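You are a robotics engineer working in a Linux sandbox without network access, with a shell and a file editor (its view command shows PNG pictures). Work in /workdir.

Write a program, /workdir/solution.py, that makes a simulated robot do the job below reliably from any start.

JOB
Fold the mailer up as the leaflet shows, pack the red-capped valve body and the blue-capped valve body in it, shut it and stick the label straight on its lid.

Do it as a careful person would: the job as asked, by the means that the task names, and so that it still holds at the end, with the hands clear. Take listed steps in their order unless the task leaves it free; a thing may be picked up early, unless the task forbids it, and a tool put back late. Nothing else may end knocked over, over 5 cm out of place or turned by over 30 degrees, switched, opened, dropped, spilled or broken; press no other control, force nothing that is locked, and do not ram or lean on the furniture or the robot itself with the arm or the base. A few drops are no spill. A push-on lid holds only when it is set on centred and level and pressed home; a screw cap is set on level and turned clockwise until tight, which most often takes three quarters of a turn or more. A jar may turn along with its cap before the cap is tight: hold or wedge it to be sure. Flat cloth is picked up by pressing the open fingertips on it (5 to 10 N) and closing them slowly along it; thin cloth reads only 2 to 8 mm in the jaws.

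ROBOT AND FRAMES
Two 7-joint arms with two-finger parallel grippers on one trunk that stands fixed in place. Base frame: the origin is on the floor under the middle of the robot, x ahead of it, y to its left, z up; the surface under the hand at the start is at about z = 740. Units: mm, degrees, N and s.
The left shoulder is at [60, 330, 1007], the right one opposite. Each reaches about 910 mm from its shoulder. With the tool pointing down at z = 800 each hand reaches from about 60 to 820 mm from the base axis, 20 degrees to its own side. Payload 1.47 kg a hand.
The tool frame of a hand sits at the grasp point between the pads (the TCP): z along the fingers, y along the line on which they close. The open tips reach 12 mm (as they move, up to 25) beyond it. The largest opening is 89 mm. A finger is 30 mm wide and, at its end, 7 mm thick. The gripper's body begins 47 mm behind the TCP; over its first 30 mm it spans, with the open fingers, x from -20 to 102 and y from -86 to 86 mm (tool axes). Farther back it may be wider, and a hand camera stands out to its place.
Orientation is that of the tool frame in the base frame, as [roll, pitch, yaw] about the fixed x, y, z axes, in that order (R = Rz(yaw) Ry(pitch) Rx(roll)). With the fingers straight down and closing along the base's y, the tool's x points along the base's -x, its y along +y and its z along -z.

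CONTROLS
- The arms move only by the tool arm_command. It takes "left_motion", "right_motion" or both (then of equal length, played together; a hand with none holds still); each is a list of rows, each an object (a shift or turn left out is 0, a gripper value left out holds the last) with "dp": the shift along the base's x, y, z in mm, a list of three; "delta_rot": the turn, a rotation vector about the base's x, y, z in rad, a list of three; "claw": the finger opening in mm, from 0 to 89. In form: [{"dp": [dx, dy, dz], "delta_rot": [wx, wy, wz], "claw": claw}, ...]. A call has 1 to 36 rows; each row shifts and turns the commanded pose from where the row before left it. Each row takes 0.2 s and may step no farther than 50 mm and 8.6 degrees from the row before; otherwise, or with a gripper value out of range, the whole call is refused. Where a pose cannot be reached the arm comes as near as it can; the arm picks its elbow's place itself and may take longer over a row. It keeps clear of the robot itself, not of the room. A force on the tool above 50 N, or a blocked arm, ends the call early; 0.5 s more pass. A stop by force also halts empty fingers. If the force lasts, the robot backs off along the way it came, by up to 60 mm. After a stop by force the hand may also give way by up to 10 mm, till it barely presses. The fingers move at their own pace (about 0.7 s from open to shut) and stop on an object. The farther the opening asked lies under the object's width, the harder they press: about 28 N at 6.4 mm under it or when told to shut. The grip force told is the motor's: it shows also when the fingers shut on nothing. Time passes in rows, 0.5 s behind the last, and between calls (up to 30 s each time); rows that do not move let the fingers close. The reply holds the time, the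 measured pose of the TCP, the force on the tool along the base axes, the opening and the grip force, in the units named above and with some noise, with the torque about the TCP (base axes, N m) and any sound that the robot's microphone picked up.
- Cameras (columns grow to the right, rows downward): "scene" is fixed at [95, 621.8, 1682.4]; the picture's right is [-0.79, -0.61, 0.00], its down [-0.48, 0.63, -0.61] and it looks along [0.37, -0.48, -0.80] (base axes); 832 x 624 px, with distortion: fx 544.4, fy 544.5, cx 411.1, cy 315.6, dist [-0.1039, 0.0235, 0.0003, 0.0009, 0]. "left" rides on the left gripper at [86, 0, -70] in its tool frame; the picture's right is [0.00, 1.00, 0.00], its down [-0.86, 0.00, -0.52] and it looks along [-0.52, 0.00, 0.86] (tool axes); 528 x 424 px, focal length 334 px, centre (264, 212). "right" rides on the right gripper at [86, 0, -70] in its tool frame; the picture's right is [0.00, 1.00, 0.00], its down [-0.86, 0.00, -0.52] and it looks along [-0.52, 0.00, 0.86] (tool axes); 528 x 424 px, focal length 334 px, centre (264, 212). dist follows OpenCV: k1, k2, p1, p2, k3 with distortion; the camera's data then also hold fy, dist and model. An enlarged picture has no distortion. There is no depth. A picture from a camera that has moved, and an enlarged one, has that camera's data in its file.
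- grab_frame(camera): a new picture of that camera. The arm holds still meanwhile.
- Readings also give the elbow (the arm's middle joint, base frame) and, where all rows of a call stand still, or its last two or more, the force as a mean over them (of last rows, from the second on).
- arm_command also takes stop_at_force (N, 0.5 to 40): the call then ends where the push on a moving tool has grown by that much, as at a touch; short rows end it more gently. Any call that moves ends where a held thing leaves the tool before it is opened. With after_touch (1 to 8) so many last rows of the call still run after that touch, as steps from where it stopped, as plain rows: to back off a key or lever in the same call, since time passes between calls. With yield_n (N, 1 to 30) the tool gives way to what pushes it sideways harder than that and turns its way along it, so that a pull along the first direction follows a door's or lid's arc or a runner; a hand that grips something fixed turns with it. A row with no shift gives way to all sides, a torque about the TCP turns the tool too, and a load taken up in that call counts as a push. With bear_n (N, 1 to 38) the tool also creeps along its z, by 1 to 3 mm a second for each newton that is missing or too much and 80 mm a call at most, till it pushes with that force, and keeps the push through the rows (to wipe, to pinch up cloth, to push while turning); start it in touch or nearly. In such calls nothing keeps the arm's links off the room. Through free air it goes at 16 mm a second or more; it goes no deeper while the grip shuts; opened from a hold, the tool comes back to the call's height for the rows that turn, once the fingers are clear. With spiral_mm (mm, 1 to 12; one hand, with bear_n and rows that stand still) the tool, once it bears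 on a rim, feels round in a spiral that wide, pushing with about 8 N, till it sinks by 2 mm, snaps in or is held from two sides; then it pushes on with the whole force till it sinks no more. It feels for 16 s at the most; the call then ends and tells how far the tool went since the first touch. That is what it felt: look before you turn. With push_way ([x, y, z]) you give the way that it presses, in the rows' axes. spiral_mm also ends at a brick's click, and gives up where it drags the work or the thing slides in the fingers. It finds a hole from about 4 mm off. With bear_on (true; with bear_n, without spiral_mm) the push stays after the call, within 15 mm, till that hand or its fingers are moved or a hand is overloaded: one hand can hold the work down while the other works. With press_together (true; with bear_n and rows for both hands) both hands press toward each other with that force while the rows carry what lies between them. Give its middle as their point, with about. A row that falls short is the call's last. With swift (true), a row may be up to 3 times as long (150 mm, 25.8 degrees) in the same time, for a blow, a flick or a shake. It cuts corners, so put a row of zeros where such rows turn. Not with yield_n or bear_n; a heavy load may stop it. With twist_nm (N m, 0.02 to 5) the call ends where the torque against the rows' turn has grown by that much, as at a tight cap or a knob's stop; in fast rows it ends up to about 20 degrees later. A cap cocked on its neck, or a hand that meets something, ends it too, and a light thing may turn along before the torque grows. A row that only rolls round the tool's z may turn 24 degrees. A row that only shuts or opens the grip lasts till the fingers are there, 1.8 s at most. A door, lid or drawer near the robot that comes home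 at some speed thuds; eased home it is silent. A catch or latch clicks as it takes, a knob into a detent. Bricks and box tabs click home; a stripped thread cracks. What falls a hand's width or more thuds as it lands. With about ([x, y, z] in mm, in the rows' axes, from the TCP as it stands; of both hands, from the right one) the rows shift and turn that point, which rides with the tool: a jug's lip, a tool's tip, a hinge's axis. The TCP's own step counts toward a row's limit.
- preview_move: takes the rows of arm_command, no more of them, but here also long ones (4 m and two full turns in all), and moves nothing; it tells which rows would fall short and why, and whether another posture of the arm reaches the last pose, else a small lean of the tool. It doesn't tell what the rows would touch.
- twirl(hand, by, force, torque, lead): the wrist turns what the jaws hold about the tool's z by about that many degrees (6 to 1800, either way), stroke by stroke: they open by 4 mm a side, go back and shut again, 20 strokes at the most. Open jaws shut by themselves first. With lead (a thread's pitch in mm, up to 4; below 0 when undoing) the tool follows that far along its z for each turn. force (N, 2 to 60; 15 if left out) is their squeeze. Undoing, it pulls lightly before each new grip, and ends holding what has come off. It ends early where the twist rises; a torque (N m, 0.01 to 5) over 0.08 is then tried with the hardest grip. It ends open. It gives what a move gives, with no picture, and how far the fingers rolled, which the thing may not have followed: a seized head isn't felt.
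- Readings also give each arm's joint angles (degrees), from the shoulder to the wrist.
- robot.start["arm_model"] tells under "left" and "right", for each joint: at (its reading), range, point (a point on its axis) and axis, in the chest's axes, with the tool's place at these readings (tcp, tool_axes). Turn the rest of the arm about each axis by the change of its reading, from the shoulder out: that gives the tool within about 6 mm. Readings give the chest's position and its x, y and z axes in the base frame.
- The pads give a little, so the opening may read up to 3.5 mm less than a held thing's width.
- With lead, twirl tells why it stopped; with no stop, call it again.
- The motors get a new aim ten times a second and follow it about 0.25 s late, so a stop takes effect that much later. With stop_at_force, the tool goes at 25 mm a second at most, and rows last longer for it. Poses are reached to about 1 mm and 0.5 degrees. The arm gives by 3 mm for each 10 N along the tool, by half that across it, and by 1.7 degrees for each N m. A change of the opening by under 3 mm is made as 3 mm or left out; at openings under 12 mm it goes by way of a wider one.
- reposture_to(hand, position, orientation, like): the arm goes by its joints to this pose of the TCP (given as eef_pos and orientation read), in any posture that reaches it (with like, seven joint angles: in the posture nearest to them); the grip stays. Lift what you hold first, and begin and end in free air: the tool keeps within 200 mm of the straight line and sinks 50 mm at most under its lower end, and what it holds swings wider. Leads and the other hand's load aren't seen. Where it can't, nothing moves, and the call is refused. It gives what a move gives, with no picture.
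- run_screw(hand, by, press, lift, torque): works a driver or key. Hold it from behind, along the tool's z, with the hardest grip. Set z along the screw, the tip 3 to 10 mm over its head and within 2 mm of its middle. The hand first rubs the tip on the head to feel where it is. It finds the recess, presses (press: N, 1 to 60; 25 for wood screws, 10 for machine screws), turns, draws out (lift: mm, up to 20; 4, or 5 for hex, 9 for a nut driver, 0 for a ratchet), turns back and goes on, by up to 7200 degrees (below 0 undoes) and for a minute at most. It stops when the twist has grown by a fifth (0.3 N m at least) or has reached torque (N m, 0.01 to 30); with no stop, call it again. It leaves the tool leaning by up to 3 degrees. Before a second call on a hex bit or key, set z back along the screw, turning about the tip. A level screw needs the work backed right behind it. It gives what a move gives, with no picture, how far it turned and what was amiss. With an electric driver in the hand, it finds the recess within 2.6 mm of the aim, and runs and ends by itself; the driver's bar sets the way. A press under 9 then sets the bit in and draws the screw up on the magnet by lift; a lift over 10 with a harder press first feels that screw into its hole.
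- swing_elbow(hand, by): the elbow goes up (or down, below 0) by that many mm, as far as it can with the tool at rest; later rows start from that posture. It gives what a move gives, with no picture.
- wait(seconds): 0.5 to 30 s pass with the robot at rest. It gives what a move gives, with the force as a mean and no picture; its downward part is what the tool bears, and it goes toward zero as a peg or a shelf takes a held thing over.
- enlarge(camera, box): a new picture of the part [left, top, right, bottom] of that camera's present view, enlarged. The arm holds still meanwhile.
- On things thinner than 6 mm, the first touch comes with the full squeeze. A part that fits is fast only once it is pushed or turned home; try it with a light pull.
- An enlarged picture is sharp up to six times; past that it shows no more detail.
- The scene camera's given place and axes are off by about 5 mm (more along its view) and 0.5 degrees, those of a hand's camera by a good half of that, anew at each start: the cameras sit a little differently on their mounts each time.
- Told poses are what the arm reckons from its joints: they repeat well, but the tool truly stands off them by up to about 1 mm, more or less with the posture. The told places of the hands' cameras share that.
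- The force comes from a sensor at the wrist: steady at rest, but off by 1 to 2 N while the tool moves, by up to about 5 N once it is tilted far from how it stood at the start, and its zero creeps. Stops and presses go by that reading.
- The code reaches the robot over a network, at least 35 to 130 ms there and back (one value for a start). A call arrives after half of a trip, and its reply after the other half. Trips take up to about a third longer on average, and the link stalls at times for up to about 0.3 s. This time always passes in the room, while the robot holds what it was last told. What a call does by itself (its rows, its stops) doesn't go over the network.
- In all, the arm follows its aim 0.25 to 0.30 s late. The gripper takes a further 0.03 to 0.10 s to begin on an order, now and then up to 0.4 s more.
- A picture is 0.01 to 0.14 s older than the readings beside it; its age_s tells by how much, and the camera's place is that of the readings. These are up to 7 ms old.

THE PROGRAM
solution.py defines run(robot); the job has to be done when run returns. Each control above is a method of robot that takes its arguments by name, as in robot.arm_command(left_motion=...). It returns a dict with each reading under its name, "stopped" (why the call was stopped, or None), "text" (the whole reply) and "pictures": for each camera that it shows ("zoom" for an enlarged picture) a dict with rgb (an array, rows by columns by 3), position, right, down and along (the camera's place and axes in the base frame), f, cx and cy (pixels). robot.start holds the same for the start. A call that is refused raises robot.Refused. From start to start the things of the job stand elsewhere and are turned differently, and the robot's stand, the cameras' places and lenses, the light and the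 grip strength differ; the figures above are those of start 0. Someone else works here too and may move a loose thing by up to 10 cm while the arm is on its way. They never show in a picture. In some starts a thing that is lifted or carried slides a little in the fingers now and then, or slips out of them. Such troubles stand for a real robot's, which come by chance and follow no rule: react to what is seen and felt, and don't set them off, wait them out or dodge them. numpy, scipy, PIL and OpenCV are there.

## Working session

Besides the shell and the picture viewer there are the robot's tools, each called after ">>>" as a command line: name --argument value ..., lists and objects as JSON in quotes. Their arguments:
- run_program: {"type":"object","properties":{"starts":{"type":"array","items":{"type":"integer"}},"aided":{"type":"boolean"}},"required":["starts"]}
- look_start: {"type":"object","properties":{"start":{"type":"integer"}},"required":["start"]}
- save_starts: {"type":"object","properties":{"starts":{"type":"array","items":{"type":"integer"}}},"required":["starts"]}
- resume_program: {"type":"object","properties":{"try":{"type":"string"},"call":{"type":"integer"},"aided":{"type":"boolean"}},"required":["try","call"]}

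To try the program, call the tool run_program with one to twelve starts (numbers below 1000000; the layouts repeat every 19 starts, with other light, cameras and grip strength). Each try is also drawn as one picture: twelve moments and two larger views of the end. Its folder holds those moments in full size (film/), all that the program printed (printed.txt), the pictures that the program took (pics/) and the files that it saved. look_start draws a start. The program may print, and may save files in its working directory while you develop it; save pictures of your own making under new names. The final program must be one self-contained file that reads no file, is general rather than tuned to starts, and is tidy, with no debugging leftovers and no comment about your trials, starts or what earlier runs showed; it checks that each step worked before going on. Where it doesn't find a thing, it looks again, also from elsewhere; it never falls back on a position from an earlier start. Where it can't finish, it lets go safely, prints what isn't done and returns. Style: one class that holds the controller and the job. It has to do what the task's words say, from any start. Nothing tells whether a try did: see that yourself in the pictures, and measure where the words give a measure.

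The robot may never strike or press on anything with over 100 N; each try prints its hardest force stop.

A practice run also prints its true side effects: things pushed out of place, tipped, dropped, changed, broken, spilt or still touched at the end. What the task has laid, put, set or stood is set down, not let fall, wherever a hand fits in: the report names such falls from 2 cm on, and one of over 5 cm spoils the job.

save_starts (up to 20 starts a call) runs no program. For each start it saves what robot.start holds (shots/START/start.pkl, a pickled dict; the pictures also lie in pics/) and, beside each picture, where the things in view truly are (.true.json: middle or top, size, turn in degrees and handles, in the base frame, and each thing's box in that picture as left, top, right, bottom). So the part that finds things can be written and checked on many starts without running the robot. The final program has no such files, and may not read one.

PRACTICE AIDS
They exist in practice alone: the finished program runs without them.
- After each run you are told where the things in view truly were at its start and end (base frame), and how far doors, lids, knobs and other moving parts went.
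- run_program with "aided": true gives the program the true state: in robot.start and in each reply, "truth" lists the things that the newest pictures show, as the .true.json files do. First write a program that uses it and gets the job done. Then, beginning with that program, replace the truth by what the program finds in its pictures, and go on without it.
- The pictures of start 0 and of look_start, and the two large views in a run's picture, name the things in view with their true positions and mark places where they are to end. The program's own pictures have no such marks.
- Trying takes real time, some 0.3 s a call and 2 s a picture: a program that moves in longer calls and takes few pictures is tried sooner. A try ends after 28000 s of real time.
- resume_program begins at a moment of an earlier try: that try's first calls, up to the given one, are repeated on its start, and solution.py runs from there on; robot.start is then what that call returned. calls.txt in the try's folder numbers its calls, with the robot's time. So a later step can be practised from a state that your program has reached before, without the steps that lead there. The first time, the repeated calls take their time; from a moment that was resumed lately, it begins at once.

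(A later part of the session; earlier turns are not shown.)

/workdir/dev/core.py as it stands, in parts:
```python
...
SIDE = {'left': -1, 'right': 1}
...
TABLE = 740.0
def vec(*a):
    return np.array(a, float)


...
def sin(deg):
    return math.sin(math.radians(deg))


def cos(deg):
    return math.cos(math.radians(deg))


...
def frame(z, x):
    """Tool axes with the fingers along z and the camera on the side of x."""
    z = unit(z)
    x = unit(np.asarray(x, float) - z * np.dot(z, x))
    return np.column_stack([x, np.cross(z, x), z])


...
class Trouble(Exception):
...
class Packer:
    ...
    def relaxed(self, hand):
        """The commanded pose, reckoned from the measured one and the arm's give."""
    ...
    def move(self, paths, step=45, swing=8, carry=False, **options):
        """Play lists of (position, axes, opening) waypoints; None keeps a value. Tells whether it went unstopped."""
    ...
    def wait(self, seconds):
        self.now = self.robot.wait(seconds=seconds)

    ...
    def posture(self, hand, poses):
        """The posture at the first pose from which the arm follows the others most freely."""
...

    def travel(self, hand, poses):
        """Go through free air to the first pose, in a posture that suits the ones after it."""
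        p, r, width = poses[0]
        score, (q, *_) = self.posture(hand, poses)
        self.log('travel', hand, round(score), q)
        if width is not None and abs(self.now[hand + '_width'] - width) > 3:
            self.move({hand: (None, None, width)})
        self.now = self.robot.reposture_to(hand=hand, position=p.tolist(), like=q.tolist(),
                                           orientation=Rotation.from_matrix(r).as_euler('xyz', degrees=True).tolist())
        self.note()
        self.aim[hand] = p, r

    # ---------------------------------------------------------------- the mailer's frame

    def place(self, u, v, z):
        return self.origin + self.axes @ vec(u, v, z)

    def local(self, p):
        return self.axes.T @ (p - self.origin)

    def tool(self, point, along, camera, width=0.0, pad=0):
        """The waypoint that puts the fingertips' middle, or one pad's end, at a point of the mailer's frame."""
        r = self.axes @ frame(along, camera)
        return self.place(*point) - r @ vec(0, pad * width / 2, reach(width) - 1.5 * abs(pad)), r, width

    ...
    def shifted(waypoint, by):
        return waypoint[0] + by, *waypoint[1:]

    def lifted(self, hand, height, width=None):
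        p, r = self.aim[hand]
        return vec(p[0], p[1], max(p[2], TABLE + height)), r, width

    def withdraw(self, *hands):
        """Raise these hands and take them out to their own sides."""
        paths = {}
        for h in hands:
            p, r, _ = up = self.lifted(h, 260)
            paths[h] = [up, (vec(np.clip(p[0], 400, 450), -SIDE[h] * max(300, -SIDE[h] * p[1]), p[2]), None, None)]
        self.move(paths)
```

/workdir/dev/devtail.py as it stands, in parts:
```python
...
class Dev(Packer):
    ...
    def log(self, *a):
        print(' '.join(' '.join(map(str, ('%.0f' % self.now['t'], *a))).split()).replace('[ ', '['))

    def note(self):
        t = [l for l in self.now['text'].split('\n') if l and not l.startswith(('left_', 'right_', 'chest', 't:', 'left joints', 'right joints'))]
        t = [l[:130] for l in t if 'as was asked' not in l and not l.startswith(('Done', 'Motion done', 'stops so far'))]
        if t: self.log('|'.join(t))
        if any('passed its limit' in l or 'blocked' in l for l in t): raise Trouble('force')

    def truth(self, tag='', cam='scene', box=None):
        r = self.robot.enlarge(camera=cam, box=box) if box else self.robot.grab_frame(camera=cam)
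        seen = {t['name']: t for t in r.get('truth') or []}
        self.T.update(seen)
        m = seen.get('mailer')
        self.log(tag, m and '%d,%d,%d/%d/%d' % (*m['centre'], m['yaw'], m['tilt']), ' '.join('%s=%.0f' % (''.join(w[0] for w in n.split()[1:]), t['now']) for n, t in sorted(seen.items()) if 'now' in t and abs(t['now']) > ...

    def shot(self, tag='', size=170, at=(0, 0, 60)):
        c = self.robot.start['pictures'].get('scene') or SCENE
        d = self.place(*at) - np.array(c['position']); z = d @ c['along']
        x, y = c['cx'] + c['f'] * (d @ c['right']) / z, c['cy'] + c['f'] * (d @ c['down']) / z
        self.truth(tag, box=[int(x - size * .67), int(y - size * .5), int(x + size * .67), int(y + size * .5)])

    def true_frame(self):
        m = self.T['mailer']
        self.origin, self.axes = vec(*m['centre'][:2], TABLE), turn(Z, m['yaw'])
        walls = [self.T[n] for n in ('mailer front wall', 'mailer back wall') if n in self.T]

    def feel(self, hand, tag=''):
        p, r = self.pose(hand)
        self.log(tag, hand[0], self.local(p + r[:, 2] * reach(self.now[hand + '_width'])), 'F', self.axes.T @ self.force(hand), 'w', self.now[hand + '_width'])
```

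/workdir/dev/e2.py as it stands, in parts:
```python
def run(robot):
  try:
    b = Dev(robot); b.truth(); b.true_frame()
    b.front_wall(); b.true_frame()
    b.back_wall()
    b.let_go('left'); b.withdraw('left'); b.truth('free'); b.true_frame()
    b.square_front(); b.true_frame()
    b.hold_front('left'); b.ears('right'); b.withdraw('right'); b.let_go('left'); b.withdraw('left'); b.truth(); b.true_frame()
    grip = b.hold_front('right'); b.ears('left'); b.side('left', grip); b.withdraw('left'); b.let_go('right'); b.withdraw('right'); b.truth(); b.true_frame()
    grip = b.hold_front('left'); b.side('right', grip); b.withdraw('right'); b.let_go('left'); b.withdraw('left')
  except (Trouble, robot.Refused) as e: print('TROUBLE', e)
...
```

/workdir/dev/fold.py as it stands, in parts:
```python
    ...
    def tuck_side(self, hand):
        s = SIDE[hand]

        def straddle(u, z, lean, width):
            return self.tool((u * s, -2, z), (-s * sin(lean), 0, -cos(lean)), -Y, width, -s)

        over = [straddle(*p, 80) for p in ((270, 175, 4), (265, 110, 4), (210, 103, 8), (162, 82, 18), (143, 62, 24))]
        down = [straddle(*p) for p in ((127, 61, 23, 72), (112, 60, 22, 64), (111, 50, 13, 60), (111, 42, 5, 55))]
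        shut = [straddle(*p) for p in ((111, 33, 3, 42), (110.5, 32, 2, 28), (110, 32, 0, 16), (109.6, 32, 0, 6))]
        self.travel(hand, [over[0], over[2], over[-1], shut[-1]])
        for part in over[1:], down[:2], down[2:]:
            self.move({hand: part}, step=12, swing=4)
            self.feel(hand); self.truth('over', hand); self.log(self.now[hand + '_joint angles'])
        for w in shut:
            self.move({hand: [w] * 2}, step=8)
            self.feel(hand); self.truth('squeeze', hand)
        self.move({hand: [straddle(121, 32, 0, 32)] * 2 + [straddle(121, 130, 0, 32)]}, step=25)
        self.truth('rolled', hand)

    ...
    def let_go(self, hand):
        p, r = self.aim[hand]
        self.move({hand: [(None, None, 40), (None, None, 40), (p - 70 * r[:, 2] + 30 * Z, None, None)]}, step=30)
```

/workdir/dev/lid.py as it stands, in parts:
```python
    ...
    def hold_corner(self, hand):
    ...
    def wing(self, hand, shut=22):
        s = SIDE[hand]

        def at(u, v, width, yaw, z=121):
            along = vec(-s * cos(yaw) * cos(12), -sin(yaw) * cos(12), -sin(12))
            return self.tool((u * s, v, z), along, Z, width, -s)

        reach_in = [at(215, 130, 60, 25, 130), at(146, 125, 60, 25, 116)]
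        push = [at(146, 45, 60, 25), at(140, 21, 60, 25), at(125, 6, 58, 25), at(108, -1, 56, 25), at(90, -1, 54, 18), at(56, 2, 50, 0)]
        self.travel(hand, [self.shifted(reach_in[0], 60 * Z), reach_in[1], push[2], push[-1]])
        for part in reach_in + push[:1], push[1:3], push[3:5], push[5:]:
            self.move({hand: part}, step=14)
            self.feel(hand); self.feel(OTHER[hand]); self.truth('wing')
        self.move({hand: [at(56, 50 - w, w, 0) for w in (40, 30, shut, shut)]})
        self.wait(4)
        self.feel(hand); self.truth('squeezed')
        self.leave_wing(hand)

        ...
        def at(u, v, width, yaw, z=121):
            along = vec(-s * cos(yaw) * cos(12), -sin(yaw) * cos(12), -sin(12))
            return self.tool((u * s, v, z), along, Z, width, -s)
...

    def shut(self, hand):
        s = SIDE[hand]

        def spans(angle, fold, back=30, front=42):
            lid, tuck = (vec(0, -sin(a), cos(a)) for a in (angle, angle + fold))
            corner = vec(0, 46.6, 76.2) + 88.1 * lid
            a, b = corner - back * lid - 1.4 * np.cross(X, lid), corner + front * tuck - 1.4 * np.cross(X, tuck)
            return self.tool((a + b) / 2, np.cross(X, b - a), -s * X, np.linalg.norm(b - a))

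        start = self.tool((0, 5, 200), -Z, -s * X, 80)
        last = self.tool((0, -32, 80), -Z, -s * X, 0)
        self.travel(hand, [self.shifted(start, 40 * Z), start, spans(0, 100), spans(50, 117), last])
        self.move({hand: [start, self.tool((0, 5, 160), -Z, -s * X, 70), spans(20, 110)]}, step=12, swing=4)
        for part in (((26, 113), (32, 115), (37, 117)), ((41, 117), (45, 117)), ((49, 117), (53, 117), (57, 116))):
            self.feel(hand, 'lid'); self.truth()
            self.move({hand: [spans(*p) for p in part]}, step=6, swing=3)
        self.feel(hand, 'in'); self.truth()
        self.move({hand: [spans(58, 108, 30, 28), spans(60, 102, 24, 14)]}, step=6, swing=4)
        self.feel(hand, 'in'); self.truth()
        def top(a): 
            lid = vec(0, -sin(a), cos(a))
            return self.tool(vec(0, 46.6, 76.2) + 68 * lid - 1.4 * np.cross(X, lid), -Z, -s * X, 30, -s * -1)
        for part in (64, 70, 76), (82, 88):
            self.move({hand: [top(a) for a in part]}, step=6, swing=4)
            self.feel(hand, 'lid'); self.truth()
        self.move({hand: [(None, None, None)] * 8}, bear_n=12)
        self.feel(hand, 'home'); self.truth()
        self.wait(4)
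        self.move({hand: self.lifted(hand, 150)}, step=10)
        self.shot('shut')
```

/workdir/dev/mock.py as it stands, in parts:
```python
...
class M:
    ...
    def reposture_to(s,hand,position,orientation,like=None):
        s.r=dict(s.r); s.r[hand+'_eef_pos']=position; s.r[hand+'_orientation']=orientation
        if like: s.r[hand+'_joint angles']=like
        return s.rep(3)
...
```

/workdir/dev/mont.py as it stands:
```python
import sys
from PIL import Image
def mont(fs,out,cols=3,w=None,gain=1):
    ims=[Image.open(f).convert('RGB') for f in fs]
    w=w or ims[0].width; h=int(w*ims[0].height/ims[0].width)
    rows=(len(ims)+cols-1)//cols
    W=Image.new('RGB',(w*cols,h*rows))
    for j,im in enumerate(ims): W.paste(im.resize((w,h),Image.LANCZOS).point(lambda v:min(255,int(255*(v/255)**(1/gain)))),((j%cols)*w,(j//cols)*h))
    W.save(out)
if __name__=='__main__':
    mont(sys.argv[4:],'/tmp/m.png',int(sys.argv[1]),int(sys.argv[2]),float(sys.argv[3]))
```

>>> resume_program --try "046_start0" --call 407 --aided true

```text
start 0: the program ran to its end; ended at 658 s after 21 calls; force stops 0; side effects: none; picture: runs/047_start0/film.png
truly, at the start (base frame, mm): mailer middle [433.0, -18.0, 741.0], turned -91.0 degrees; red-capped valve body middle [501.0, 235.0, 767.0], turned 120.0 degrees; mailer inside top [437.0, -18.0, 743.0], turned -91.0 degrees; blue-capped valve body middle [385.0, 436.0, 767.0], turned 178.0 degrees; label middle [450.0, -371.0, 815.0], turned -93.0 degrees; mailer left inner wall middle [438.0, 209.0, 741.0], turned to -0.0 degrees (shut 90.0, open 0.0); mailer left wall top middle [437.0, 169.0, 741.0], turned to -0.0 degrees (shut 90.0, open 0.0); mailer right outer wall middle [429.0, -164.0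, 741.0], turned to -0.0 degrees (shut 90.0, open 0.0); mailer left outer wall middle [436.0, 128.0, 741.0], turned to -0.0 degrees (shut 90.0, open 0.0); mailer right back ear middle [512.0, -145.0, 741.0], turned to 0.0 degrees (shut 90.0, open 0.0); mailer right wall top middle [428.0, -204.0, 741.0], turned to 0.0 degrees (shut 90.0, open 0.0); mailer left front ear middle [353.0, 110.0, 741.0], turned to -0.0 degrees (shut 90.0, open 0.0); mailer right front ear middle [347.0, -141.0, 741.0], turned to -0.0 degrees (shut 90.0, open 0.0); mailer right inner wall middle [427.0, -244.0, 741.0], turned to 0.0 degrees (shut 90.0, open 0.0); mailer left back ear middle [518.0, 106.0, 741.0], turned to 0.0 degrees (shut 90.0, open 0.0); mailer back wall middle [517.0, -20.0, 741.0], turned to -0.0 degrees (shut 90.0, open 0.0)
truly, at the end (base frame, mm): mailer middle [379.0, -21.0, 741.0], turned -91.0 degrees; blue-capped valve body middle [380.0, 31.0, 770.0], turned 101.0 degrees; label middle [463.0, -366.0, 815.0], turned -100.0 degrees; mailer right wall top middle [377.0, -126.0, 817.0], turned to 82.6 degrees (shut 90.0, open 0.0); label feeder middle [510.0, -374.0, 777.0], turned -99.0 degrees; mailer right lid wing middle [372.0, -118.0, 807.0], turned to 90.7 degrees (shut 90.0, open 0.0); mailer right outer wall middle [377.0, -130.0, 779.0], turned to 89.7 degrees (shut 90.0, open 0.0); mailer right inner wall middle [377.0, -122.0, 781.0], turned to 96.8 degrees (shut 90.0, open 0.0); mailer left wall top middle [381.0, 84.0, 817.0], turned to 85.7 degrees (shut 90.0, open 0.0); mailer right front ear middle [351.0, -126.0, 778.0], turned to 89.4 degrees (shut 90.0, open 0.0); mailer left lid wing middle [376.0, 75.0, 807.0], turned to 91.6 degrees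 (shut 90.0, open 0.0); mailer left outer wall middle [381.0, 87.0, 779.0], turned to 89.6 degrees (shut 90.0, open 0.0); mailer lid middle [382.0, -21.0, 833.0], turned to 67.9 degrees (shut 90.0, open 0.0); mailer tuck flap middle [338.0, -20.0, 815.0], turned to 106.5 degrees (shut 90.0, open 0.0); mailer back wall middle [425.0, -22.0, 779.0], turned to 91.0 degrees (shut 90.0, open 0.0); mailer front wall middle [332.0, -20.0, 779.0], turned to 89.4 degrees (shut 90.0, open 0.0)
truly, parts that move: mailer left inner wall turns from 90 (shut) to 0 (open) degrees: -0 at the start, -0 to -0 on the way, -0 at the end; mailer left wall top turns from 90 (shut) to 0 (open) degrees: -0 at the start, -0 to 85.7 on the way, 85.7 at the end; mailer right outer wall turns from 90 (shut) to 0 (open) degrees: -0 at the start, -0 to 89.7 on the way, 89.7 at the end; mailer left outer wall turns from 90 (shut) to 0 (open) degrees: -0 at the start, -0 to 89.7 on the way, 89.6 at the end; mailer right back ear turns from 90 (shut) to 0 (open) degrees: 0 at the start, 0 to 0 on the way, 0 at the end; mailer right wall top turns from 90 (shut) to 0 (open) degrees: 0 at the start, 0 to 82.6 on the way, 82.6 at the end; mailer left front ear turns from 90 (shut) to 0 (open) degrees: -0 at the start, -0 to -0 on the way, -0 at the end; mailer right front ear turns from 90 (shut) to 0 (open) degrees: -0 at the start, -0 to 89.4 on the way, 89.4 at the end
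617 379,-21,741/-91/0 bw=91 fw=90 llw=92 lwt=86 l=57 riw=97 rlw=91 rwt=83 tf=111
617 travel right 24 [43.3 -1.8 2.1 130.8 0.1 51. -43.7]
625 84 r [1.3 -26.3 85.5] F [0.6 -1.2 1.7] w 0.0
625 379,-21,741/-91/0 bw=91 fw=90 llw=92 lwt=86 l=83 riw=97 rlw=91 rwt=83 tf=101
626 81 r [0.6 -25.9 82.7] F [0.3 -0.7 1.7] w 0.0
626 379,-21,741/-91/0 bw=91 fw=90 llw=92 lwt=86 l=85 riw=97 rlw=91 rwt=83 tf=101
627 79 r [0.6 -25.6 80.3] F [0.6 -0.6 1.7] w 0.0
627 379,-21,741/-91/0 bw=91 fw=90 llw=92 lwt=86 l=87 riw=97 rlw=91 rwt=83 tf=101
628 77 r [0.7 -26. 79. ] F [0.8 -1.5 2.7] w 0.0
628 379,-21,741/-91/0 bw=91 fw=90 llw=92 lwt=86 l=88 riw=97 rlw=91 rwt=83 tf=101
629 75 r [0.6 -25.7 76.5] F [0.2 -0.5 1.8] w 0.0
629 379,-21,741/-91/0 bw=91 fw=90 llw=92 lwt=86 l=90 riw=97 rlw=91 rwt=83 tf=99
632 bear r [0.5 -25.6 73.9] F [7.1 -6.5 20.2] w 0.0
632 379,-21,741/-91/0 bw=91 fw=90 llw=92 lwt=86 l=92 riw=97 rlw=91 rwt=83 tf=98
634 free 379,-21,741/-91/0 bw=91 fw=89 llw=92 lwt=86 l=68 riw=97 rlw=91 tf=106
658 379,-21,741/-91/0 bw=91 fw=89 llw=92 lwt=86 l=68 riw=97 rlw=91 rwt=83 tf=106
```

```bash
cd /workdir && grep -E " 39[5-8]\.[0-9] s" runs/043_start0/calls.txt; python3 - <<'E'
s=open('dev/lid.py').read()
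a=s.index("    def shut(")
s=s[:a]+'''    def shut(self, hand):
        s = SIDE[hand]

        def contacts(angle, fold, back, front):
            lid, tuck = (vec(0, -sin(a), cos(a)) for a in (angle, angle + fold))
            corner = vec(0, 46.6, 76.2) + 88.1 * lid
            return corner - back * lid - 1.4 * np.cross(X, lid), corner + front * tuck - 1.4 * np.cross(X, tuck)

        def spans(angle, fold, back=30, front=42):
            a, b = contacts(angle, fold, back, front)
            return self.tool((a + b) / 2, np.cross(X, b - a), -s * X, np.linalg.norm(b - a))

        def rear(angle, back, width, lean=0):
            return self.tool(contacts(angle, 0, back, 0)[0], (0, sin(lean), -cos(lean)), -s * X, width, s)

        start = self.tool((0, 56, 184), -Z, -s * X, 24, s)
        self.travel(hand, [self.shifted(start, 50 * Z), start, spans(50, 117), rear(90, 24, 62)])
        self.move({hand: [start, self.tool((0, 50, 168), -Z, -s * X, 18, s)]}, step=8)
        self.feel(hand, 'corner'); self.truth()
        self.move({hand: [(None, None, None)] * 5}, bear_n=9)
        self.feel(hand, 'borne'); self.truth()
        off = (self.aim[hand][0] - rear(0, 0, 18)[0]) * Z
        self.move({hand: [self.shifted(rear(a, 0, 18), off) for a in range(2, 29, 2)]}, bear_n=9)
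        for part in (((30, 96, 14, 24), (31, 102, 24, 36), (33, 108)), ((37, 113), (41, 115), (45, 115), (49, 115), (53, 113), (57, 110))):
            self.feel(hand, 'lid'); self.truth()
            self.move({hand: [spans(*p) for p in part]}, step=7, swing=5)
        self.feel(hand, 'in'); self.truth()
        for part in ((59, 30, 56, 30), (64, 28, 62, 15), (70, 26, 62)), ((76, 24, 62), (82, 24, 62), (88, 24, 62)):
            self.move({hand: [rear(*p) for p in part]}, step=7, swing=6)
            self.feel(hand, 'lid'); self.truth()
        self.move({hand: [(None, None, None)] * 8}, bear_n=10)
        self.feel(hand, 'home'); self.truth()
        self.wait(4)
        self.move({hand: self.lifted(hand, 150)}, step=10)
        self.shot('shut')
'''
s=s.replace("self.move({hand: [at(56, 50 - w, w, 0) for w in (40, 30, shut, shut)]})","self.move({hand: [at(56, 48 - w, w, 0) for w in (40, 30, shut, shut)]})")
open('dev/lid.py','w').write(s)
E
cat > dev/e3.py <<'E'


def run(robot):
  try:
    b = Dev(robot); b.truth(); b.true_frame()
    b.withdraw('left'); b.wing('left'); b.withdraw('left'); b.let_go('right'); b.withdraw('right'); b.truth(); b.true_frame()
    b.hold_corner('left'); b.wing('right'); b.withdraw('right'); b.let_go('left'); b.withdraw('left'); b.truth(); b.true_frame()
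    b.shut('right'); b.withdraw('right'); b.wait(20); b.shot()
  except (Trouble, robot.Refused) as e: print('TROUBLE', e)
E
python3 - <<'E'
s=open('/workdir/dev/devtail.py').read()
s=s.replace("and not (abs(t['now'] - 89.5) < 1 and ('ear' in n or 'outer' in n))","and not (abs(t['now'] - 89.5) < 1 and ('ear' in n or 'outer' in n)) and not (self.quiet and ('inner' in n or 'top' in n))")
s=s.replace("    T = {}\n","    T = {}\n    quiet = False\n")
open('/workdir/dev/devtail.py','w').write(s)
E
sed -i 's/b = Dev(robot); /b = Dev(robot); b.quiet = True; /' dev/e3.py; dev/mk core.py fold.py lid.py devtail.py const.py e3.py;  python3 dev/mock.py 0 | grep -E "travel|TROU|Err"
```

```text
273 396.8 s arm_command
274 396.8 s grab_frame
275 398.1 s arm_command
1 travel left 13 [-13.1 53.1 5.8 67.8 55.9 110.5 -129.5]
26 travel left 22 [23.3 -14. -2.9 151.4 62.1 43.9 61.3]
32 travel right 15 [-16.5 51.5 4.2 70.1 55.1 112.3 -131.7]
57 travel right 24 [37.7 8.6 -1.1 101.4 0.2 70. -52.4]
```

>>> resume_program --try "043_start0" --call 274 --aided true

```text
start 0: the program ran to its end; ended at 468 s after 46 calls; force stops 0; side effects: none; picture: runs/048_start0/film.png
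truly, at the start (base frame, mm): mailer middle [433.0, -18.0, 741.0], turned -91.0 degrees; red-capped valve body middle [501.0, 235.0, 767.0], turned 120.0 degrees; mailer inside top [437.0, -18.0, 743.0], turned -91.0 degrees; blue-capped valve body middle [385.0, 436.0, 767.0], turned 178.0 degrees; label middle [450.0, -371.0, 815.0], turned -93.0 degrees; mailer left inner wall middle [438.0, 209.0, 741.0], turned to -0.0 degrees (shut 90.0, open 0.0); mailer left wall top middle [437.0, 169.0, 741.0], turned to -0.0 degrees (shut 90.0, open 0.0); mailer right outer wall middle [429.0, -164.0, 741.0], turned to -0.0 degrees (shut 90.0, open 0.0); mailer left outer wall middle [436.0, 128.0, 741.0], turned to -0.0 degrees (shut 90.0, open 0.0); mailer right back ear middle [512.0, -145.0, 741.0], turned to 0.0 degrees (shut 90.0, open 0.0); mailer right wall top middle [428.0, -204.0, 741.0], turned to 0.0 degrees (shut 90.0, open 0.0); mailer left front ear middle [353.0, 110.0, 741.0], turned to -0.0 degrees (shut 90.0, open 0.0); mailer right front ear middle [347.0, -141.0, 741.0], turned to -0.0 degrees (shut 90.0, open 0.0); mailer right inner wall middle [427.0, -244.0, 741.0], turned to 0.0 degrees (shut 90.0, open 0.0); mailer left back ear middle [518.0, 106.0, 741.0], turned to 0.0 degrees (shut 90.0, open 0.0); mailer back wall middle [517.0, -20.0, 741.0], turned to -0.0 degrees (shut 90.0, open 0.0)
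truly, at the end (base frame, mm): mailer middle [434.0, -31.0, 741.0], turned -92.0 degrees; red-capped valve body middle [526.0, 304.0, 767.0], turned 151.0 degrees; blue-capped valve body middle [443.0, 5.0, 770.0], turned 91.0 degrees; label middle [463.0, -366.0, 815.0], turned -100.0 degrees; mailer right lid wing middle [451.0, -128.0, 860.0], turned to 91.3 degrees (shut 90.0, open 0.0); label feeder middle [510.0, -374.0, 777.0], turned -99.0 degrees; mailer right wall top middle [431.0, -136.0, 817.0], turned to 80.5 degrees (shut 90.0, open 0.0); mailer left lid wing middle [480.0, 91.0, 860.0], turned to 10.0 degrees (shut 90.0, open 0.0); mailer right outer wall middle [431.0, -139.0, 779.0], turned to 89.7 degrees (shut 90.0, open 0.0); mailer right inner wall middle [431.0, -132.0, 781.0], turned to 98.9 degrees (shut 90.0, open 0.0); mailer tuck flap middle [454.0, -32.0, 926.0], turned to 54.5 degrees (shut 90.0, open 0.0); mailer left wall top middle [438.0, 74.0, 817.0], turned to 82.0 degrees (shut 90.0, open 0.0); mailer lid middle [481.0, -32.0, 861.0], turned to -0.7 degrees (shut 90.0, open 0.0); mailer left outer wall middle [438.0, 78.0, 779.0], turned to 89.7 degrees (shut 90.0, open 0.0); mailer left front ear middle [411.0, 75.0, 778.0], turned to 89.4 degrees (shut 90.0, open 0.0); mailer left inner wall middle [438.0, 70.0, 781.0], turned to 97.4 degrees (shut 90.0, open 0.0)
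truly, parts that move: mailer left inner wall turns from 90 (shut) to 0 (open) degrees: -0 at the start, -0 to 97.4 on the way, 97.4 at the end; mailer left wall top turns from 90 (shut) to 0 (open) degrees: -0 at the start, -0 to 82 on the way, 82 at the end; mailer right outer wall turns from 90 (shut) to 0 (open) degrees: -0 at the start, -0 to 90 on the way, 89.7 at the end; mailer left outer wall turns from 90 (shut) to 0 (open) degrees: -0 at the start, -0 to 89.7 on the way, 89.7 at the end; mailer right back ear turns from 90 (shut) to 0 (open) degrees: 0 at the start, 0 to 89.4 on the way, 89.4 at the end; mailer right wall top turns from 90 (shut) to 0 (open) degrees: 0 at the start, 0 to 80.5 on the way, 80.5 at the end; mailer left front ear turns from 90 (shut) to 0 (open) degrees: -0 at the start, -0 to 89.4 on the way, 89.4 at the end; mailer right front ear turns from 90 (shut) to 0 (open) degrees: -0 at the start, -0 to 89.4 on the way, 89.4 at the end
397 435,-21,741/-92/0 bw=68 fw=88 llw=-24 tf=55
399 travel left 10 [-13.9 55.5 8.8 64.2 54.2 110.5 -127.6]
407 l [-132. 71.9 120.8] F [-0.2 -1. 1. ] w 60.7
407 r [48.2 -48.2 54.6] F [1.7 -0.9 1.2] w 3.3
407 wing 435,-21,741/-92/0 bw=87 fw=88 llw=-26 l=-2 tf=55
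408 l [-111.7 31.7 120.4] F [-0.3 -1.2 1.4] w 56.8
408 r [48.1 -48.2 54.6] F [1.1 0.1 0.6] w 3.3
408 wing 435,-21,741/-92/0 bw=88 fw=88 llw=-24 l=-2 tf=55
410 l [-90.1 32.2 122.1] F [-13.2 4.5 5.3] w 54.3
410 r [52.5 -49.9 54.8] F [10.3 -5. 5. ] w 3.3
410 wing 432,-26,741/-93/0 bw=91 fw=90 llw=-28 l=1 tf=55
412 l [-67.9 34. 121.3] F [-24.3 6.3 2.7] w 52.8
412 r [60. -46.1 54.4] F [22.4 -4.4 6. ] w 5.9
412 wing 440,-40,742/-99/0 bw=91 fw=91 l=4 tf=55
418 l [-62.5 39.1 122.5] F [-24.3 8.2 2.6] w 25.5
418 squeezed 432,-44,742/-97/0 bw=91 fw=91 l=4 tf=55
422 SHORT left [-11.6 -11.1 1. ] [-20.1, 10.3, 7.9, 134.0, 69.9, 88.5, -144.7]
422 wing done 434,-30,742/-92/1 bw=91 fw=88 l=1 tf=55
428 435,-30,741/-92/0 llw=10 l=1 tf=55
428 travel left 22 [14.7 -12.1 6.8 149.3 64.1 45.5 60.3]
437 pinch l [-48.7 -48.8 54.2] F [-0.2 -1.1 -0.2] w 3.3
437 travel right 14 [-20. 51.2 7.3 71. 52.9 111.4 -131.5]
447 r [132.4 71.5 120.4] F [1.5 -0.5 0.9] w 60.1
447 l [-47.8 -48.5 54.3] F [-0.2 -0.8 -0.4] w 3.3
447 wing 434,-31,742/-92/0 bw=91 fw=88 llw=10 l=1 rlw=9 tf=55
448 r [111.4 32. 120. ] F [2.5 0.4 0.3] w 56.8
448 l [-48. -48.7 54.3] F [-1.4 -2.6 -0.3] w 2.9
448 wing 434,-31,743/-92/1 bw=91 fw=90 l=4 rlw=57 tf=55
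450 r [79.9 24.6 120.8] F [1.9 -1.7 1.4] w 53.9
450 l [-48.2 -48.1 54.3] F [-1.9 -1.2 -0.8] w 3.3
450 wing 435,-30,741/-92/0 bw=91 fw=88 llw=10 l=2 rlw=106 tf=55
451 r [53.8 26.8 120.4] F [0.9 -1. 0.9] w 50.4
451 l [-47.8 -48.2 54.3] F [-0.6 -0.4 -0.7] w 3.3
451 wing 435,-31,741/-92/0 bw=91 fw=88 llw=10 rlw=138 tf=55
453 heard: click
457 r [54.5 37.2 120.3] F [0.9 -0.8 0.5] w 22.0
457 squeezed 435,-31,741/-92/0 bw=90 fw=89 llw=10 l=-1 rlw=157 tf=54
461 wing done 435,-31,741/-92/0 bw=90 fw=89 llw=10 l=-1 rlw=91 tf=54
467 434,-31,741/-92/0 llw=10 l=-1 rlw=91 tf=54
467 travel right 24 [36.5 7.2 -1.1 103.2 0.1 69.6 -52.7]
TROUBLE it found no way there; nothing moved
```

```bash
cd /workdir && python3 - <<'E'
s=open('dev/core.py').read()
a=s.index("        self.now = self.robot.reposture_to("); b=s.index("    # ---------------------------------------------------------------- the mailer's frame")
s=s[:a]+'''        here = self.aim[hand][0]
        high = max(here[2], p[2], TABLE + 300)
        stages = [(vec(*here[:2], high), self.aim[hand][1], None), (vec(*p[:2], high), r, q),
                  (vec(430, -260 * SIDE[hand], high), frame(-Z, X), vec(25, 0, 0, 120, 0, 60, 25))]
        for stage in [None] + stages:
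            if stage:
                self.swing(hand, *stage)
            if self.swing(hand, p, r, q):
                return
        raise Trouble('the %s arm finds no way' % hand)

    def swing(self, hand, p, r, q):
        """Go by the joints to a pose; tells whether the robot found a way."""
        try:
            self.now = self.robot.reposture_to(
                hand=hand, position=p.tolist(), like=self.now[hand + '_joint angles'] if q is None else q.tolist(),
                orientation=Rotation.from_matrix(r).as_euler('xyz', degrees=True).tolist())
        except self.robot.Refused as refusal:
            self.log('REFUSED', hand, refusal)
            return False
        self.note()
        self.aim[hand] = self.relaxed(hand) if self.now['stopped'] else (p, r)
        return not self.now['stopped']

'''+s[b:]
open('dev/core.py','w').write(s)
s=open('dev/lid.py').read()
s=s.replace("reach_in = [at(215, 130, 60, 25, 130), at(146, 125, 60, 25, 116)]","reach_in = [at(215, 155, 60, 25, 130), at(140, 150, 60, 25, 108)]")
s=s.replace("push = [at(146, 45, 60, 25),","push = [at(142, 45, 60, 25),")
open('dev/lid.py','w').write(s)
E
dev/mk core.py fold.py lid.py devtail.py const.py e3.py;  python3 dev/mock.py 0 | grep -E "travel|TROU|Err"
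```

```text
1 travel left 2 [-13.2 60.1 7.5 56.1 56.1 112.3 -124.7]
26 travel left 22 [23.3 -14. -2.9 151.4 62.1 43.9 61.3]
32 travel right 5 [-16.8 58. 5.9 59.3 55.5 113.9 -127.2]
58 travel right 24 [37.7 8.6 -1.1 101.4 0.2 70. -52.4]
```

>>> resume_program --try "043_start0" --call 274 --aided true

```text
start 0: the program ran to its end; ended at 521 s after 68 calls; force stops 0; side effects: none; picture: runs/049_start0/film.png
truly, at the start (base frame, mm): mailer middle [433.0, -18.0, 741.0], turned -91.0 degrees; red-capped valve body middle [501.0, 235.0, 767.0], turned 120.0 degrees; mailer inside top [437.0, -18.0, 743.0], turned -91.0 degrees; blue-capped valve body middle [385.0, 436.0, 767.0], turned 178.0 degrees; label middle [450.0, -371.0, 815.0], turned -93.0 degrees; mailer left inner wall middle [438.0, 209.0, 741.0], turned to -0.0 degrees (shut 90.0, open 0.0); mailer left wall top middle [437.0, 169.0, 741.0], turned to -0.0 degrees (shut 90.0, open 0.0); mailer right outer wall middle [429.0, -164.0, 741.0], turned to -0.0 degrees (shut 90.0, open 0.0); mailer left outer wall middle [436.0, 128.0, 741.0], turned to -0.0 degrees (shut 90.0, open 0.0); mailer right back ear middle [512.0, -145.0, 741.0], turned to 0.0 degrees (shut 90.0, open 0.0); mailer right wall top middle [428.0, -204.0, 741.0], turned to 0.0 degrees (shut 90.0, open 0.0); mailer left front ear middle [353.0, 110.0, 741.0], turned to -0.0 degrees (shut 90.0, open 0.0); mailer right front ear middle [347.0, -141.0, 741.0], turned to -0.0 degrees (shut 90.0, open 0.0); mailer right inner wall middle [427.0, -244.0, 741.0], turned to 0.0 degrees (shut 90.0, open 0.0); mailer left back ear middle [518.0, 106.0, 741.0], turned to 0.0 degrees (shut 90.0, open 0.0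); mailer back wall middle [517.0, -20.0, 741.0], turned to -0.0 degrees (shut 90.0, open 0.0)
truly, at the end (base frame, mm): mailer middle [445.0, -21.0, 741.0], turned -94.0 degrees; mailer inside top [449.0, -22.0, 743.0], turned -94.0 degrees; blue-capped valve body middle [453.0, 16.0, 770.0], turned 89.0 degrees; label middle [463.0, -366.0, 815.0], turned -100.0 degrees; mailer right wall top middle [438.0, -126.0, 817.0], turned to 81.2 degrees (shut 90.0, open 0.0); mailer right lid wing middle [433.0, -117.0, 820.0], turned to 92.0 degrees (shut 90.0, open 0.0); label feeder middle [510.0, -374.0, 777.0], turned -99.0 degrees; mailer right outer wall middle [438.0, -130.0, 779.0], turned to 89.7 degrees (shut 90.0, open 0.0); mailer right inner wall middle [439.0, -122.0, 781.0], turned to 98.2 degrees (shut 90.0, open 0.0); mailer right back ear middle [464.0, -128.0, 777.0], turned to 89.4 degrees (shut 90.0, open 0.0); mailer left wall top middle [453.0, 84.0, 817.0], turned to 83.0 degrees (shut 90.0, open 0.0); mailer left lid wing middle [446.0, 75.0, 820.0], turned to 91.6 degrees (shut 90.0, open 0.0); mailer left outer wall middle [453.0, 87.0, 779.0], turned to 89.7 degrees (shut 90.0, open 0.0); mailer tuck flap middle [385.0, -17.0, 865.0], turned to 44.5 degrees (shut 90.0, open 0.0); mailer left inner wall middle [452.0, 80.0, 781.0], turned to 96.4 degrees (shut 90.0, open 0.0); mailer left back ear middle [478.0, 82.0, 777.0], turned to 89.4 degrees (shut 90.0, open 0.0)
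truly, parts that move: mailer left inner wall turns from 90 (shut) to 0 (open) degrees: -0 at the start, -0 to 98.5 on the way, 96.4 at the end; mailer left wall top turns from 90 (shut) to 0 (open) degrees: -0 at the start, -0 to 83 on the way, 83 at the end; mailer right outer wall turns from 90 (shut) to 0 (open) degrees: -0 at the start, -0 to 89.7 on the way, 89.7 at the end; mailer left outer wall turns from 90 (shut) to 0 (open) degrees: -0 at the start, -0 to 89.7 on the way, 89.7 at the end; mailer right back ear turns from 90 (shut) to 0 (open) degrees: 0 at the start, 0 to 89.4 on the way, 89.4 at the end; mailer right wall top turns from 90 (shut) to 0 (open) degrees: 0 at the start, 0 to 81.2 on the way, 81.2 at the end; mailer left front ear turns from 90 (shut) to 0 (open) degrees: -0 at the start, -0 to -0 on the way, -0 at the end; mailer right front ear turns from 90 (shut) to 0 (open) degrees: -0 at the start, -0 to 89.4 on the way, 89.4 at the end
 24. 120.2] F [-1.5 -1.7 1.1] w 53.9
411 r [48.1 -48.5 54.7] F [1.5 -0.9 0.5] w 3.3
411 wing 434,-21,741/-92/0 fw=89 llw=105
412 l [-54.3 26.8 119.7] F [-1.9 -2.1 -0.6] w 49.9
412 r [48.1 -48.5 54.7] F [1.6 -1. 0.6] w 3.3
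412 wing 434,-21,741/-92/0 fw=89 llw=138 l=-1
414 heard: click
418 l [-54.2 36.5 120.1] F [-0.9 -1.8 -1. ] w 21.1
418 squeezed 434,-20,741/-92/0 fw=89 llw=158 l=-2
422 wing done 434,-20,741/-92/0 bw=90 fw=89 llw=92 l=-2 tf=55
428 434,-20,741/-92/0 llw=92 tf=55
428 travel left 22 [13.1 -12.9 6.6 150.1 63.2 46.6 59.6]
438 pinch l [-47.8 -49. 55. ] F [-0.9 -1.6 1.8] w 3.3
438 travel right 5 [-19. 56.6 8.6 62.2 53.7 112.1 -127.4]
449 r [128.6 71.9 120.2] F [1.2 -0.2 1.3] w 59.6
449 l [-47.8 -49.3 55. ] F [-0.3 -1.8 3. ] w 3.3
449 wing 433,-21,742/-92/0 bw=90 fw=89 llw=106 rlw=10
450 r [111.9 32.4 120.2] F [2.5 0.5 0.4] w 56.8
450 l [-47.9 -49.6 54.8] F [-1.1 -3. 3.7] w 2.9
450 wing 432,-21,743/-92/2 fw=90 llw=108 rlw=56
452 r [80.8 24.1 120.2] F [2.4 -1. 0.8] w 53.9
452 l [-48.1 -49.1 54.8] F [-0.5 -1.7 3.4] w 3.3
452 wing 433,-21,742/-92/0 fw=89 llw=107 rlw=107
453 r [55.3 27.1 119.6] F [2.1 -0.9 0.3] w 49.9
453 l [-48.2 -49. 55. ] F [-0.3 -1.2 3. ] w 3.3
453 wing 433,-21,741/-92/0 fw=89 llw=106 l=-1 rlw=139
459 r [54.6 37.1 120. ] F [1. -1.1 0.3] w 21.1
459 squeezed 433,-21,741/-92/0 fw=89 llw=106 l=-2 rlw=158
463 wing done 432,-21,741/-92/0 bw=91 fw=89 llw=106 rlw=92 tf=54
469 434,-21,741/-93/0 llw=92 l=-2 rlw=92 tf=54
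469 travel right 24 [37.3 8.3 -1.1 101.9 0.2 69.9 -50.8]
476 corner r [-0.9 41.2 169.9] F [1.1 -1.3 5.4] w 17.6
476 434,-21,741/-93/0 bw=90 fw=89 llw=92 l=1 rlw=92 tf=80
478 borne r [-0.8 41.5 166.9] F [2.1 -1.4 7.2] w 17.6
478 434,-21,741/-93/0 bw=90 fw=89 llw=92 rlw=92 tf=90
481 lid r [-1. -3.1 149.2] F [0.6 -1.2 5. ] w 17.6
481 434,-21,741/-93/0 bw=91 fw=89 llw=92 l=28 rlw=92 tf=84
483 lid r [0.4 -8.1 121.5] F [0.7 -2.4 2.7] w 46.4
483 443,-20,741/-92/0 bw=91 fw=89 llw=92 l=52 rlw=92 tf=78
485 in r [0.7 -20.2 95.1] F [0.7 -0.7 1.2] w 43.1
485 453,-21,741/-91/0 bw=91 fw=89 llw=92 l=69 rlw=92 tf=74
487 lid r [0.9 -42.1 96.3] F [1.7 0.6 2.1] w 60.5
487 448,-21,741/-93/0 bw=91 fw=89 llw=92 l=74 rlw=92 tf=55
489 lid r [1. -46.8 81.1] F [1.9 0.9 7.1] w 60.7
489 446,-21,741/-94/0 bw=91 fw=90 llw=92 l=86 rlw=92 tf=48
491 home r [0.9 -45.7 79.5] F [3.2 2.3 9.6] w 61.6
491 446,-21,741/-94/0 bw=91 fw=91 llw=92 l=86 rlw=92 tf=46
497 shut 445,-21,741/-94/0 bw=91 fw=91 llw=92 l=54 rlw=92 tf=44
521 445,-21,741/-94/0 llw=92 rlw=92 tf=44
```

```bash
cd /workdir && grep -E " 46[89]\.[0-9] s" runs/049_start0/calls.txt; python3 - <<'E'
s=open('dev/lid.py').read()
a=s.index("        start = self.tool((0, 56, 184)"); b=s.index("        self.feel(hand, 'in'); self.truth()")
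s=s[:a]+'''        start = self.tool((0, 62, 200), -Z, -s * X, 56, s)
        self.travel(hand, [self.shifted(start, 40 * Z), start, spans(50, 117), rear(90, 24, 62)])
        self.move({hand: [start, self.tool((0, 57, 172), -Z, -s * X, 50, s), self.tool((0, 52, 156), -Z, -s * X, 42, s), spans(2, 115, 14, 30)]}, step=9, swing=5)
        for part in (((8, 115, 14, 30), (14, 115, 14, 30), (20, 115, 14, 30)), ((26, 115, 15, 32), (32, 116, 17, 35), (38, 116, 20, 38)), ((42, 116, 20, 38), (46, 116, 20, 38), (50, 114, 20, 38), (54, 111, 20, 38), (57, 108, 20, 38))):
            self.feel(hand, 'lid'); self.truth()
            self.move({hand: [spans(*p) for p in part]}, step=9, swing=7)
'''+s[b:]
s=s.replace("((59, 30, 56, 30), (64, 28, 62, 15), (70, 26, 62))","((59, 20, 54, 30), (64, 22, 62, 15), (70, 24, 62))")
open('dev/lid.py','w').write(s)
E
cat > dev/e3.py <<'E'


def run(robot):
  try:
    b = Dev(robot); b.quiet = True; b.truth(); b.true_frame()
    b.shut('right'); b.withdraw('right'); b.wait(20); b.shot()
  except (Trouble, robot.Refused) as e: print('TROUBLE', e)
E
dev/mk core.py fold.py lid.py devtail.py const.py e3.py;  python3 dev/mock.py 0 | grep -E "travel|TROU|Err"; grep -c . runs/049_start0/calls.txt
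```

```text
317 469.3 s arm_command
318 469.4 s grab_frame
0 travel right 23 [40.3 7.1 -3. 103. 0.4 70. -51.9]
342
```

>>> resume_program --try "049_start0" --call 318 --aided true

```text
start 0: the program ran to its end; ended at 521 s after 24 calls; force stops 0; side effects: none; picture: runs/050_start0/film.png
truly, at the start (base frame, mm): mailer middle [433.0, -18.0, 741.0], turned -91.0 degrees; red-capped valve body middle [501.0, 235.0, 767.0], turned 120.0 degrees; mailer inside top [437.0, -18.0, 743.0], turned -91.0 degrees; blue-capped valve body middle [385.0, 436.0, 767.0], turned 178.0 degrees; label middle [450.0, -371.0, 815.0], turned -93.0 degrees; mailer left inner wall middle [438.0, 209.0, 741.0], turned to -0.0 degrees (shut 90.0, open 0.0); mailer left wall top middle [437.0, 169.0, 741.0], turned to -0.0 degrees (shut 90.0, open 0.0); mailer right outer wall middle [429.0, -164.0, 741.0], turned to -0.0 degrees (shut 90.0, open 0.0); mailer left outer wall middle [436.0, 128.0, 741.0], turned to -0.0 degrees (shut 90.0, open 0.0); mailer right back ear middle [512.0, -145.0, 741.0], turned to 0.0 degrees (shut 90.0, open 0.0); mailer right wall top middle [428.0, -204.0, 741.0], turned to 0.0 degrees (shut 90.0, open 0.0); mailer left front ear middle [353.0, 110.0, 741.0], turned to -0.0 degrees (shut 90.0, open 0.0); mailer right front ear middle [347.0, -141.0, 741.0], turned to -0.0 degrees (shut 90.0, open 0.0); mailer right inner wall middle [427.0, -244.0, 741.0], turned to 0.0 degrees (shut 90.0, open 0.0); mailer left back ear middle [518.0, 106.0, 741.0], turned to 0.0 degrees (shut 90.0, open 0.0); mailer back wall middle [517.0, -20.0, 741.0], turned to -0.0 degrees (shut 90.0, open 0.0)
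truly, at the end (base frame, mm): mailer middle [447.0, -2.0, 741.0], turned -93.0 degrees; mailer inside top [451.0, -3.0, 743.0], turned -93.0 degrees; blue-capped valve body middle [455.0, 34.0, 770.0], turned 89.0 degrees; label middle [463.0, -366.0, 815.0], turned -100.0 degrees; label feeder middle [510.0, -374.0, 777.0], turned -99.0 degrees; mailer right wall top middle [441.0, -108.0, 817.0], turned to 82.1 degrees (shut 90.0, open 0.0); mailer right lid wing middle [436.0, -98.0, 819.0], turned to 91.9 degrees (shut 90.0, open 0.0); mailer left wall top middle [452.0, 103.0, 817.0], turned to 84.5 degrees (shut 90.0, open 0.0); mailer left lid wing middle [446.0, 94.0, 819.0], turned to 91.6 degrees (shut 90.0, open 0.0); mailer right outer wall middle [441.0, -111.0, 779.0], turned to 89.7 degrees (shut 90.0, open 0.0); mailer right inner wall middle [441.0, -104.0, 781.0], turned to 97.3 degrees (shut 90.0, open 0.0); mailer left outer wall middle [452.0, 106.0, 779.0], turned to 89.7 degrees (shut 90.0, open 0.0); mailer right back ear middle [467.0, -109.0, 777.0], turned to 89.4 degrees (shut 90.0, open 0.0); mailer left inner wall middle [452.0, 99.0, 781.0], turned to 94.9 degrees (shut 90.0, open 0.0); mailer left back ear middle [478.0, 101.0, 777.0], turned to 89.4 degrees (shut 90.0, open 0.0); mailer tuck flap middle [392.0, 0.0, 890.0], turned to -5.1 degrees (shut 90.0, open 0.0)
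truly, parts that move: mailer left inner wall turns from 90 (shut) to 0 (open) degrees: -0 at the start, -0 to 98.5 on the way, 94.9 at the end; mailer left wall top turns from 90 (shut) to 0 (open) degrees: -0 at the start, -0 to 84.5 on the way, 84.5 at the end; mailer right outer wall turns from 90 (shut) to 0 (open) degrees: -0 at the start, -0 to 89.7 on the way, 89.7 at the end; mailer left outer wall turns from 90 (shut) to 0 (open) degrees: -0 at the start, -0 to 89.7 on the way, 89.7 at the end; mailer right back ear turns from 90 (shut) to 0 (open) degrees: 0 at the start, 0 to 89.4 on the way, 89.4 at the end; mailer right wall top turns from 90 (shut) to 0 (open) degrees: 0 at the start, 0 to 82.1 on the way, 82.1 at the end; mailer left front ear turns from 90 (shut) to 0 (open) degrees: -0 at the start, -0 to -0 on the way, -0 at the end; mailer right front ear turns from 90 (shut) to 0 (open) degrees: -0 at the start, -0 to 89.4 on the way, 89.4 at the end
469 434,-21,741/-93/0 llw=92 l=-2 rlw=92 tf=54
469 travel right 23 [37.8 6.7 -0.9 103.4 0.1 69.9 -50.1]
478 stopped in row 12 (right hand): the held thing left the tool; the commanded pose is now the measured one
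478 lid r [-1. 33. 158.2] F [1.9 0.4 10.7] w 29.7
478 440,-1,741/-89/0 bw=91 fw=90 llw=92 l=3 rlw=92 tf=16
480 lid r [-0.4 10.6 149.7] F [5.7 0.7 11.3] w 29.9
480 437,1,741/-90/0 bw=91 fw=90 llw=92 l=17 rlw=92 tf=21
482 lid r [-3.7 -11.7 128.3] F [2.3 -4.4 11. ] w 35.6
482 442,4,742/-92/0 bw=90 fw=90 llw=92 l=41 rlw=92 tf=19
484 in r [2.2 -24.2 99.5] F [-0.8 0.8 3.4] w 39.6
484 449,-2,741/-92/0 bw=91 fw=90 llw=92 l=62 rlw=92 tf=10
486 lid r [2.8 -44.4 95.2] F [2.3 -1.9 4.2] w 60.7
486 450,-2,741/-93/0 bw=91 fw=90 llw=92 l=75 rlw=92 tf=-28
488 lid r [3. -46.7 76.9] F [2.1 0.3 5.5] w 60.7
488 450,-2,741/-93/0 bw=91 fw=90 llw=92 l=89 rlw=92 tf=-43
490 home r [2.5 -45.6 76.3] F [2.6 0.9 9.7] w 62.0
490 450,-1,741/-93/0 bw=91 fw=90 llw=92 l=89 rlw=92 tf=-43
497 shut 447,-2,741/-93/0 bw=91 fw=90 llw=92 l=55 rlw=92 tf=-5
521 447,-2,741/-93/0 llw=92 rlw=92
```

```bash
cd /workdir/runs/050_start0; ls film; tail -26 calls.txt | head -9; python3 ../../dev/mont.py 3 600 1.2 $(ls pics/*scene.png | tail -7 | head -3)
```

```text
00_397s.png
01_418s.png
02_469s.png
03_469s.png
04_469s.png
05_478s.png
06_482s.png
07_484s.png
08_486s.png
09_488s.png
10_521s.png
11_521s.png
317 469.3 s arm_command
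318 469.4 s grab_frame
319 469.5 s grab_frame
320 470.8 s arm_command
321 473.5 s reposture_to
322 477.5 s arm_command
323 478.3 s arm_command
324 478.4 s grab_frame
325 480.2 s arm_command
```

View /tmp/m.png

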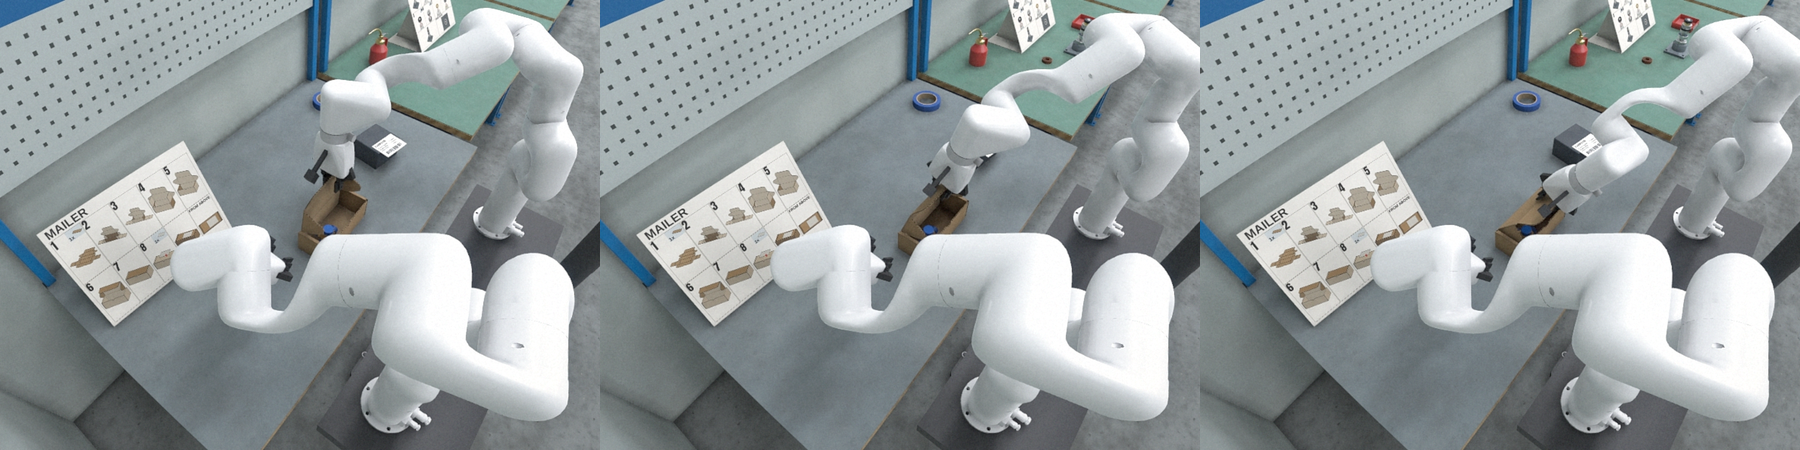

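```bash
cd /workdir && python3 - <<'E'
s=open('dev/core.py').read()
a=s.index("    def travel("); b=s.index("    def swing(")
s=s[:a]+'''    def travel(self, hand, poses, height=320):
        """Go through free air to the first pose, in a posture that suits the ones after it."""
        p, r, width = poses[0]
        over = vec(*p[:2], max(p[2], TABLE + height))
        score, (q, *_) = self.posture(hand, [(over, r)] + poses)
        self.log('travel', hand, round(score), q)
        if self.aim[hand][0][2] < TABLE + height - 5:
            self.move({hand: self.lifted(hand, height)})
        higher = self.lifted(hand, height + 70)
        for stage in (None, (*higher[:2], None), (over + 70 * Z, r, q),
                      (vec(430, -260 * SIDE[hand], higher[0][2]), frame(-Z, X), vec(25, 0, 0, 120, 0, 60, 25))):
            if stage:
                self.swing(hand, *stage)
            if self.swing(hand, over, r, q):
                return self.move({hand: poses[0]})
        raise Trouble('the %s arm finds no way' % hand)

'''+s[b:]
s=s.replace("up = self.lifted(h, 260)","up = self.lifted(h, 320)")
open('dev/core.py','w').write(s)
s=open('dev/lid.py').read()
s=s.replace("start = self.tool((0, 62, 200), -Z, -s * X, 56, s)","start = self.tool((0, 62, 200), -Z, -s * X, 50, s)")
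s=s.replace("        self.move({hand: [start, self.tool((0, 57, 172), -Z, -s * X, 50, s), self","        self.truth('over', hand)\n        self.move({hand: [start, self.tool((0, 57, 172), -Z, -s * X, 48, s)]}, step=9)\n        self.feel(hand); self.truth()\n        self.move({hand: [self")
open('dev/lid.py','w').write(s)
E
dev/mk core.py fold.py lid.py devtail.py const.py e3.py;  python3 dev/mock.py 0 | grep -E "travel|TROU|Err"
```

```text
0 travel right 23 [39.9 7. -3. 93.2 0.4 79.8 -52.1]
```

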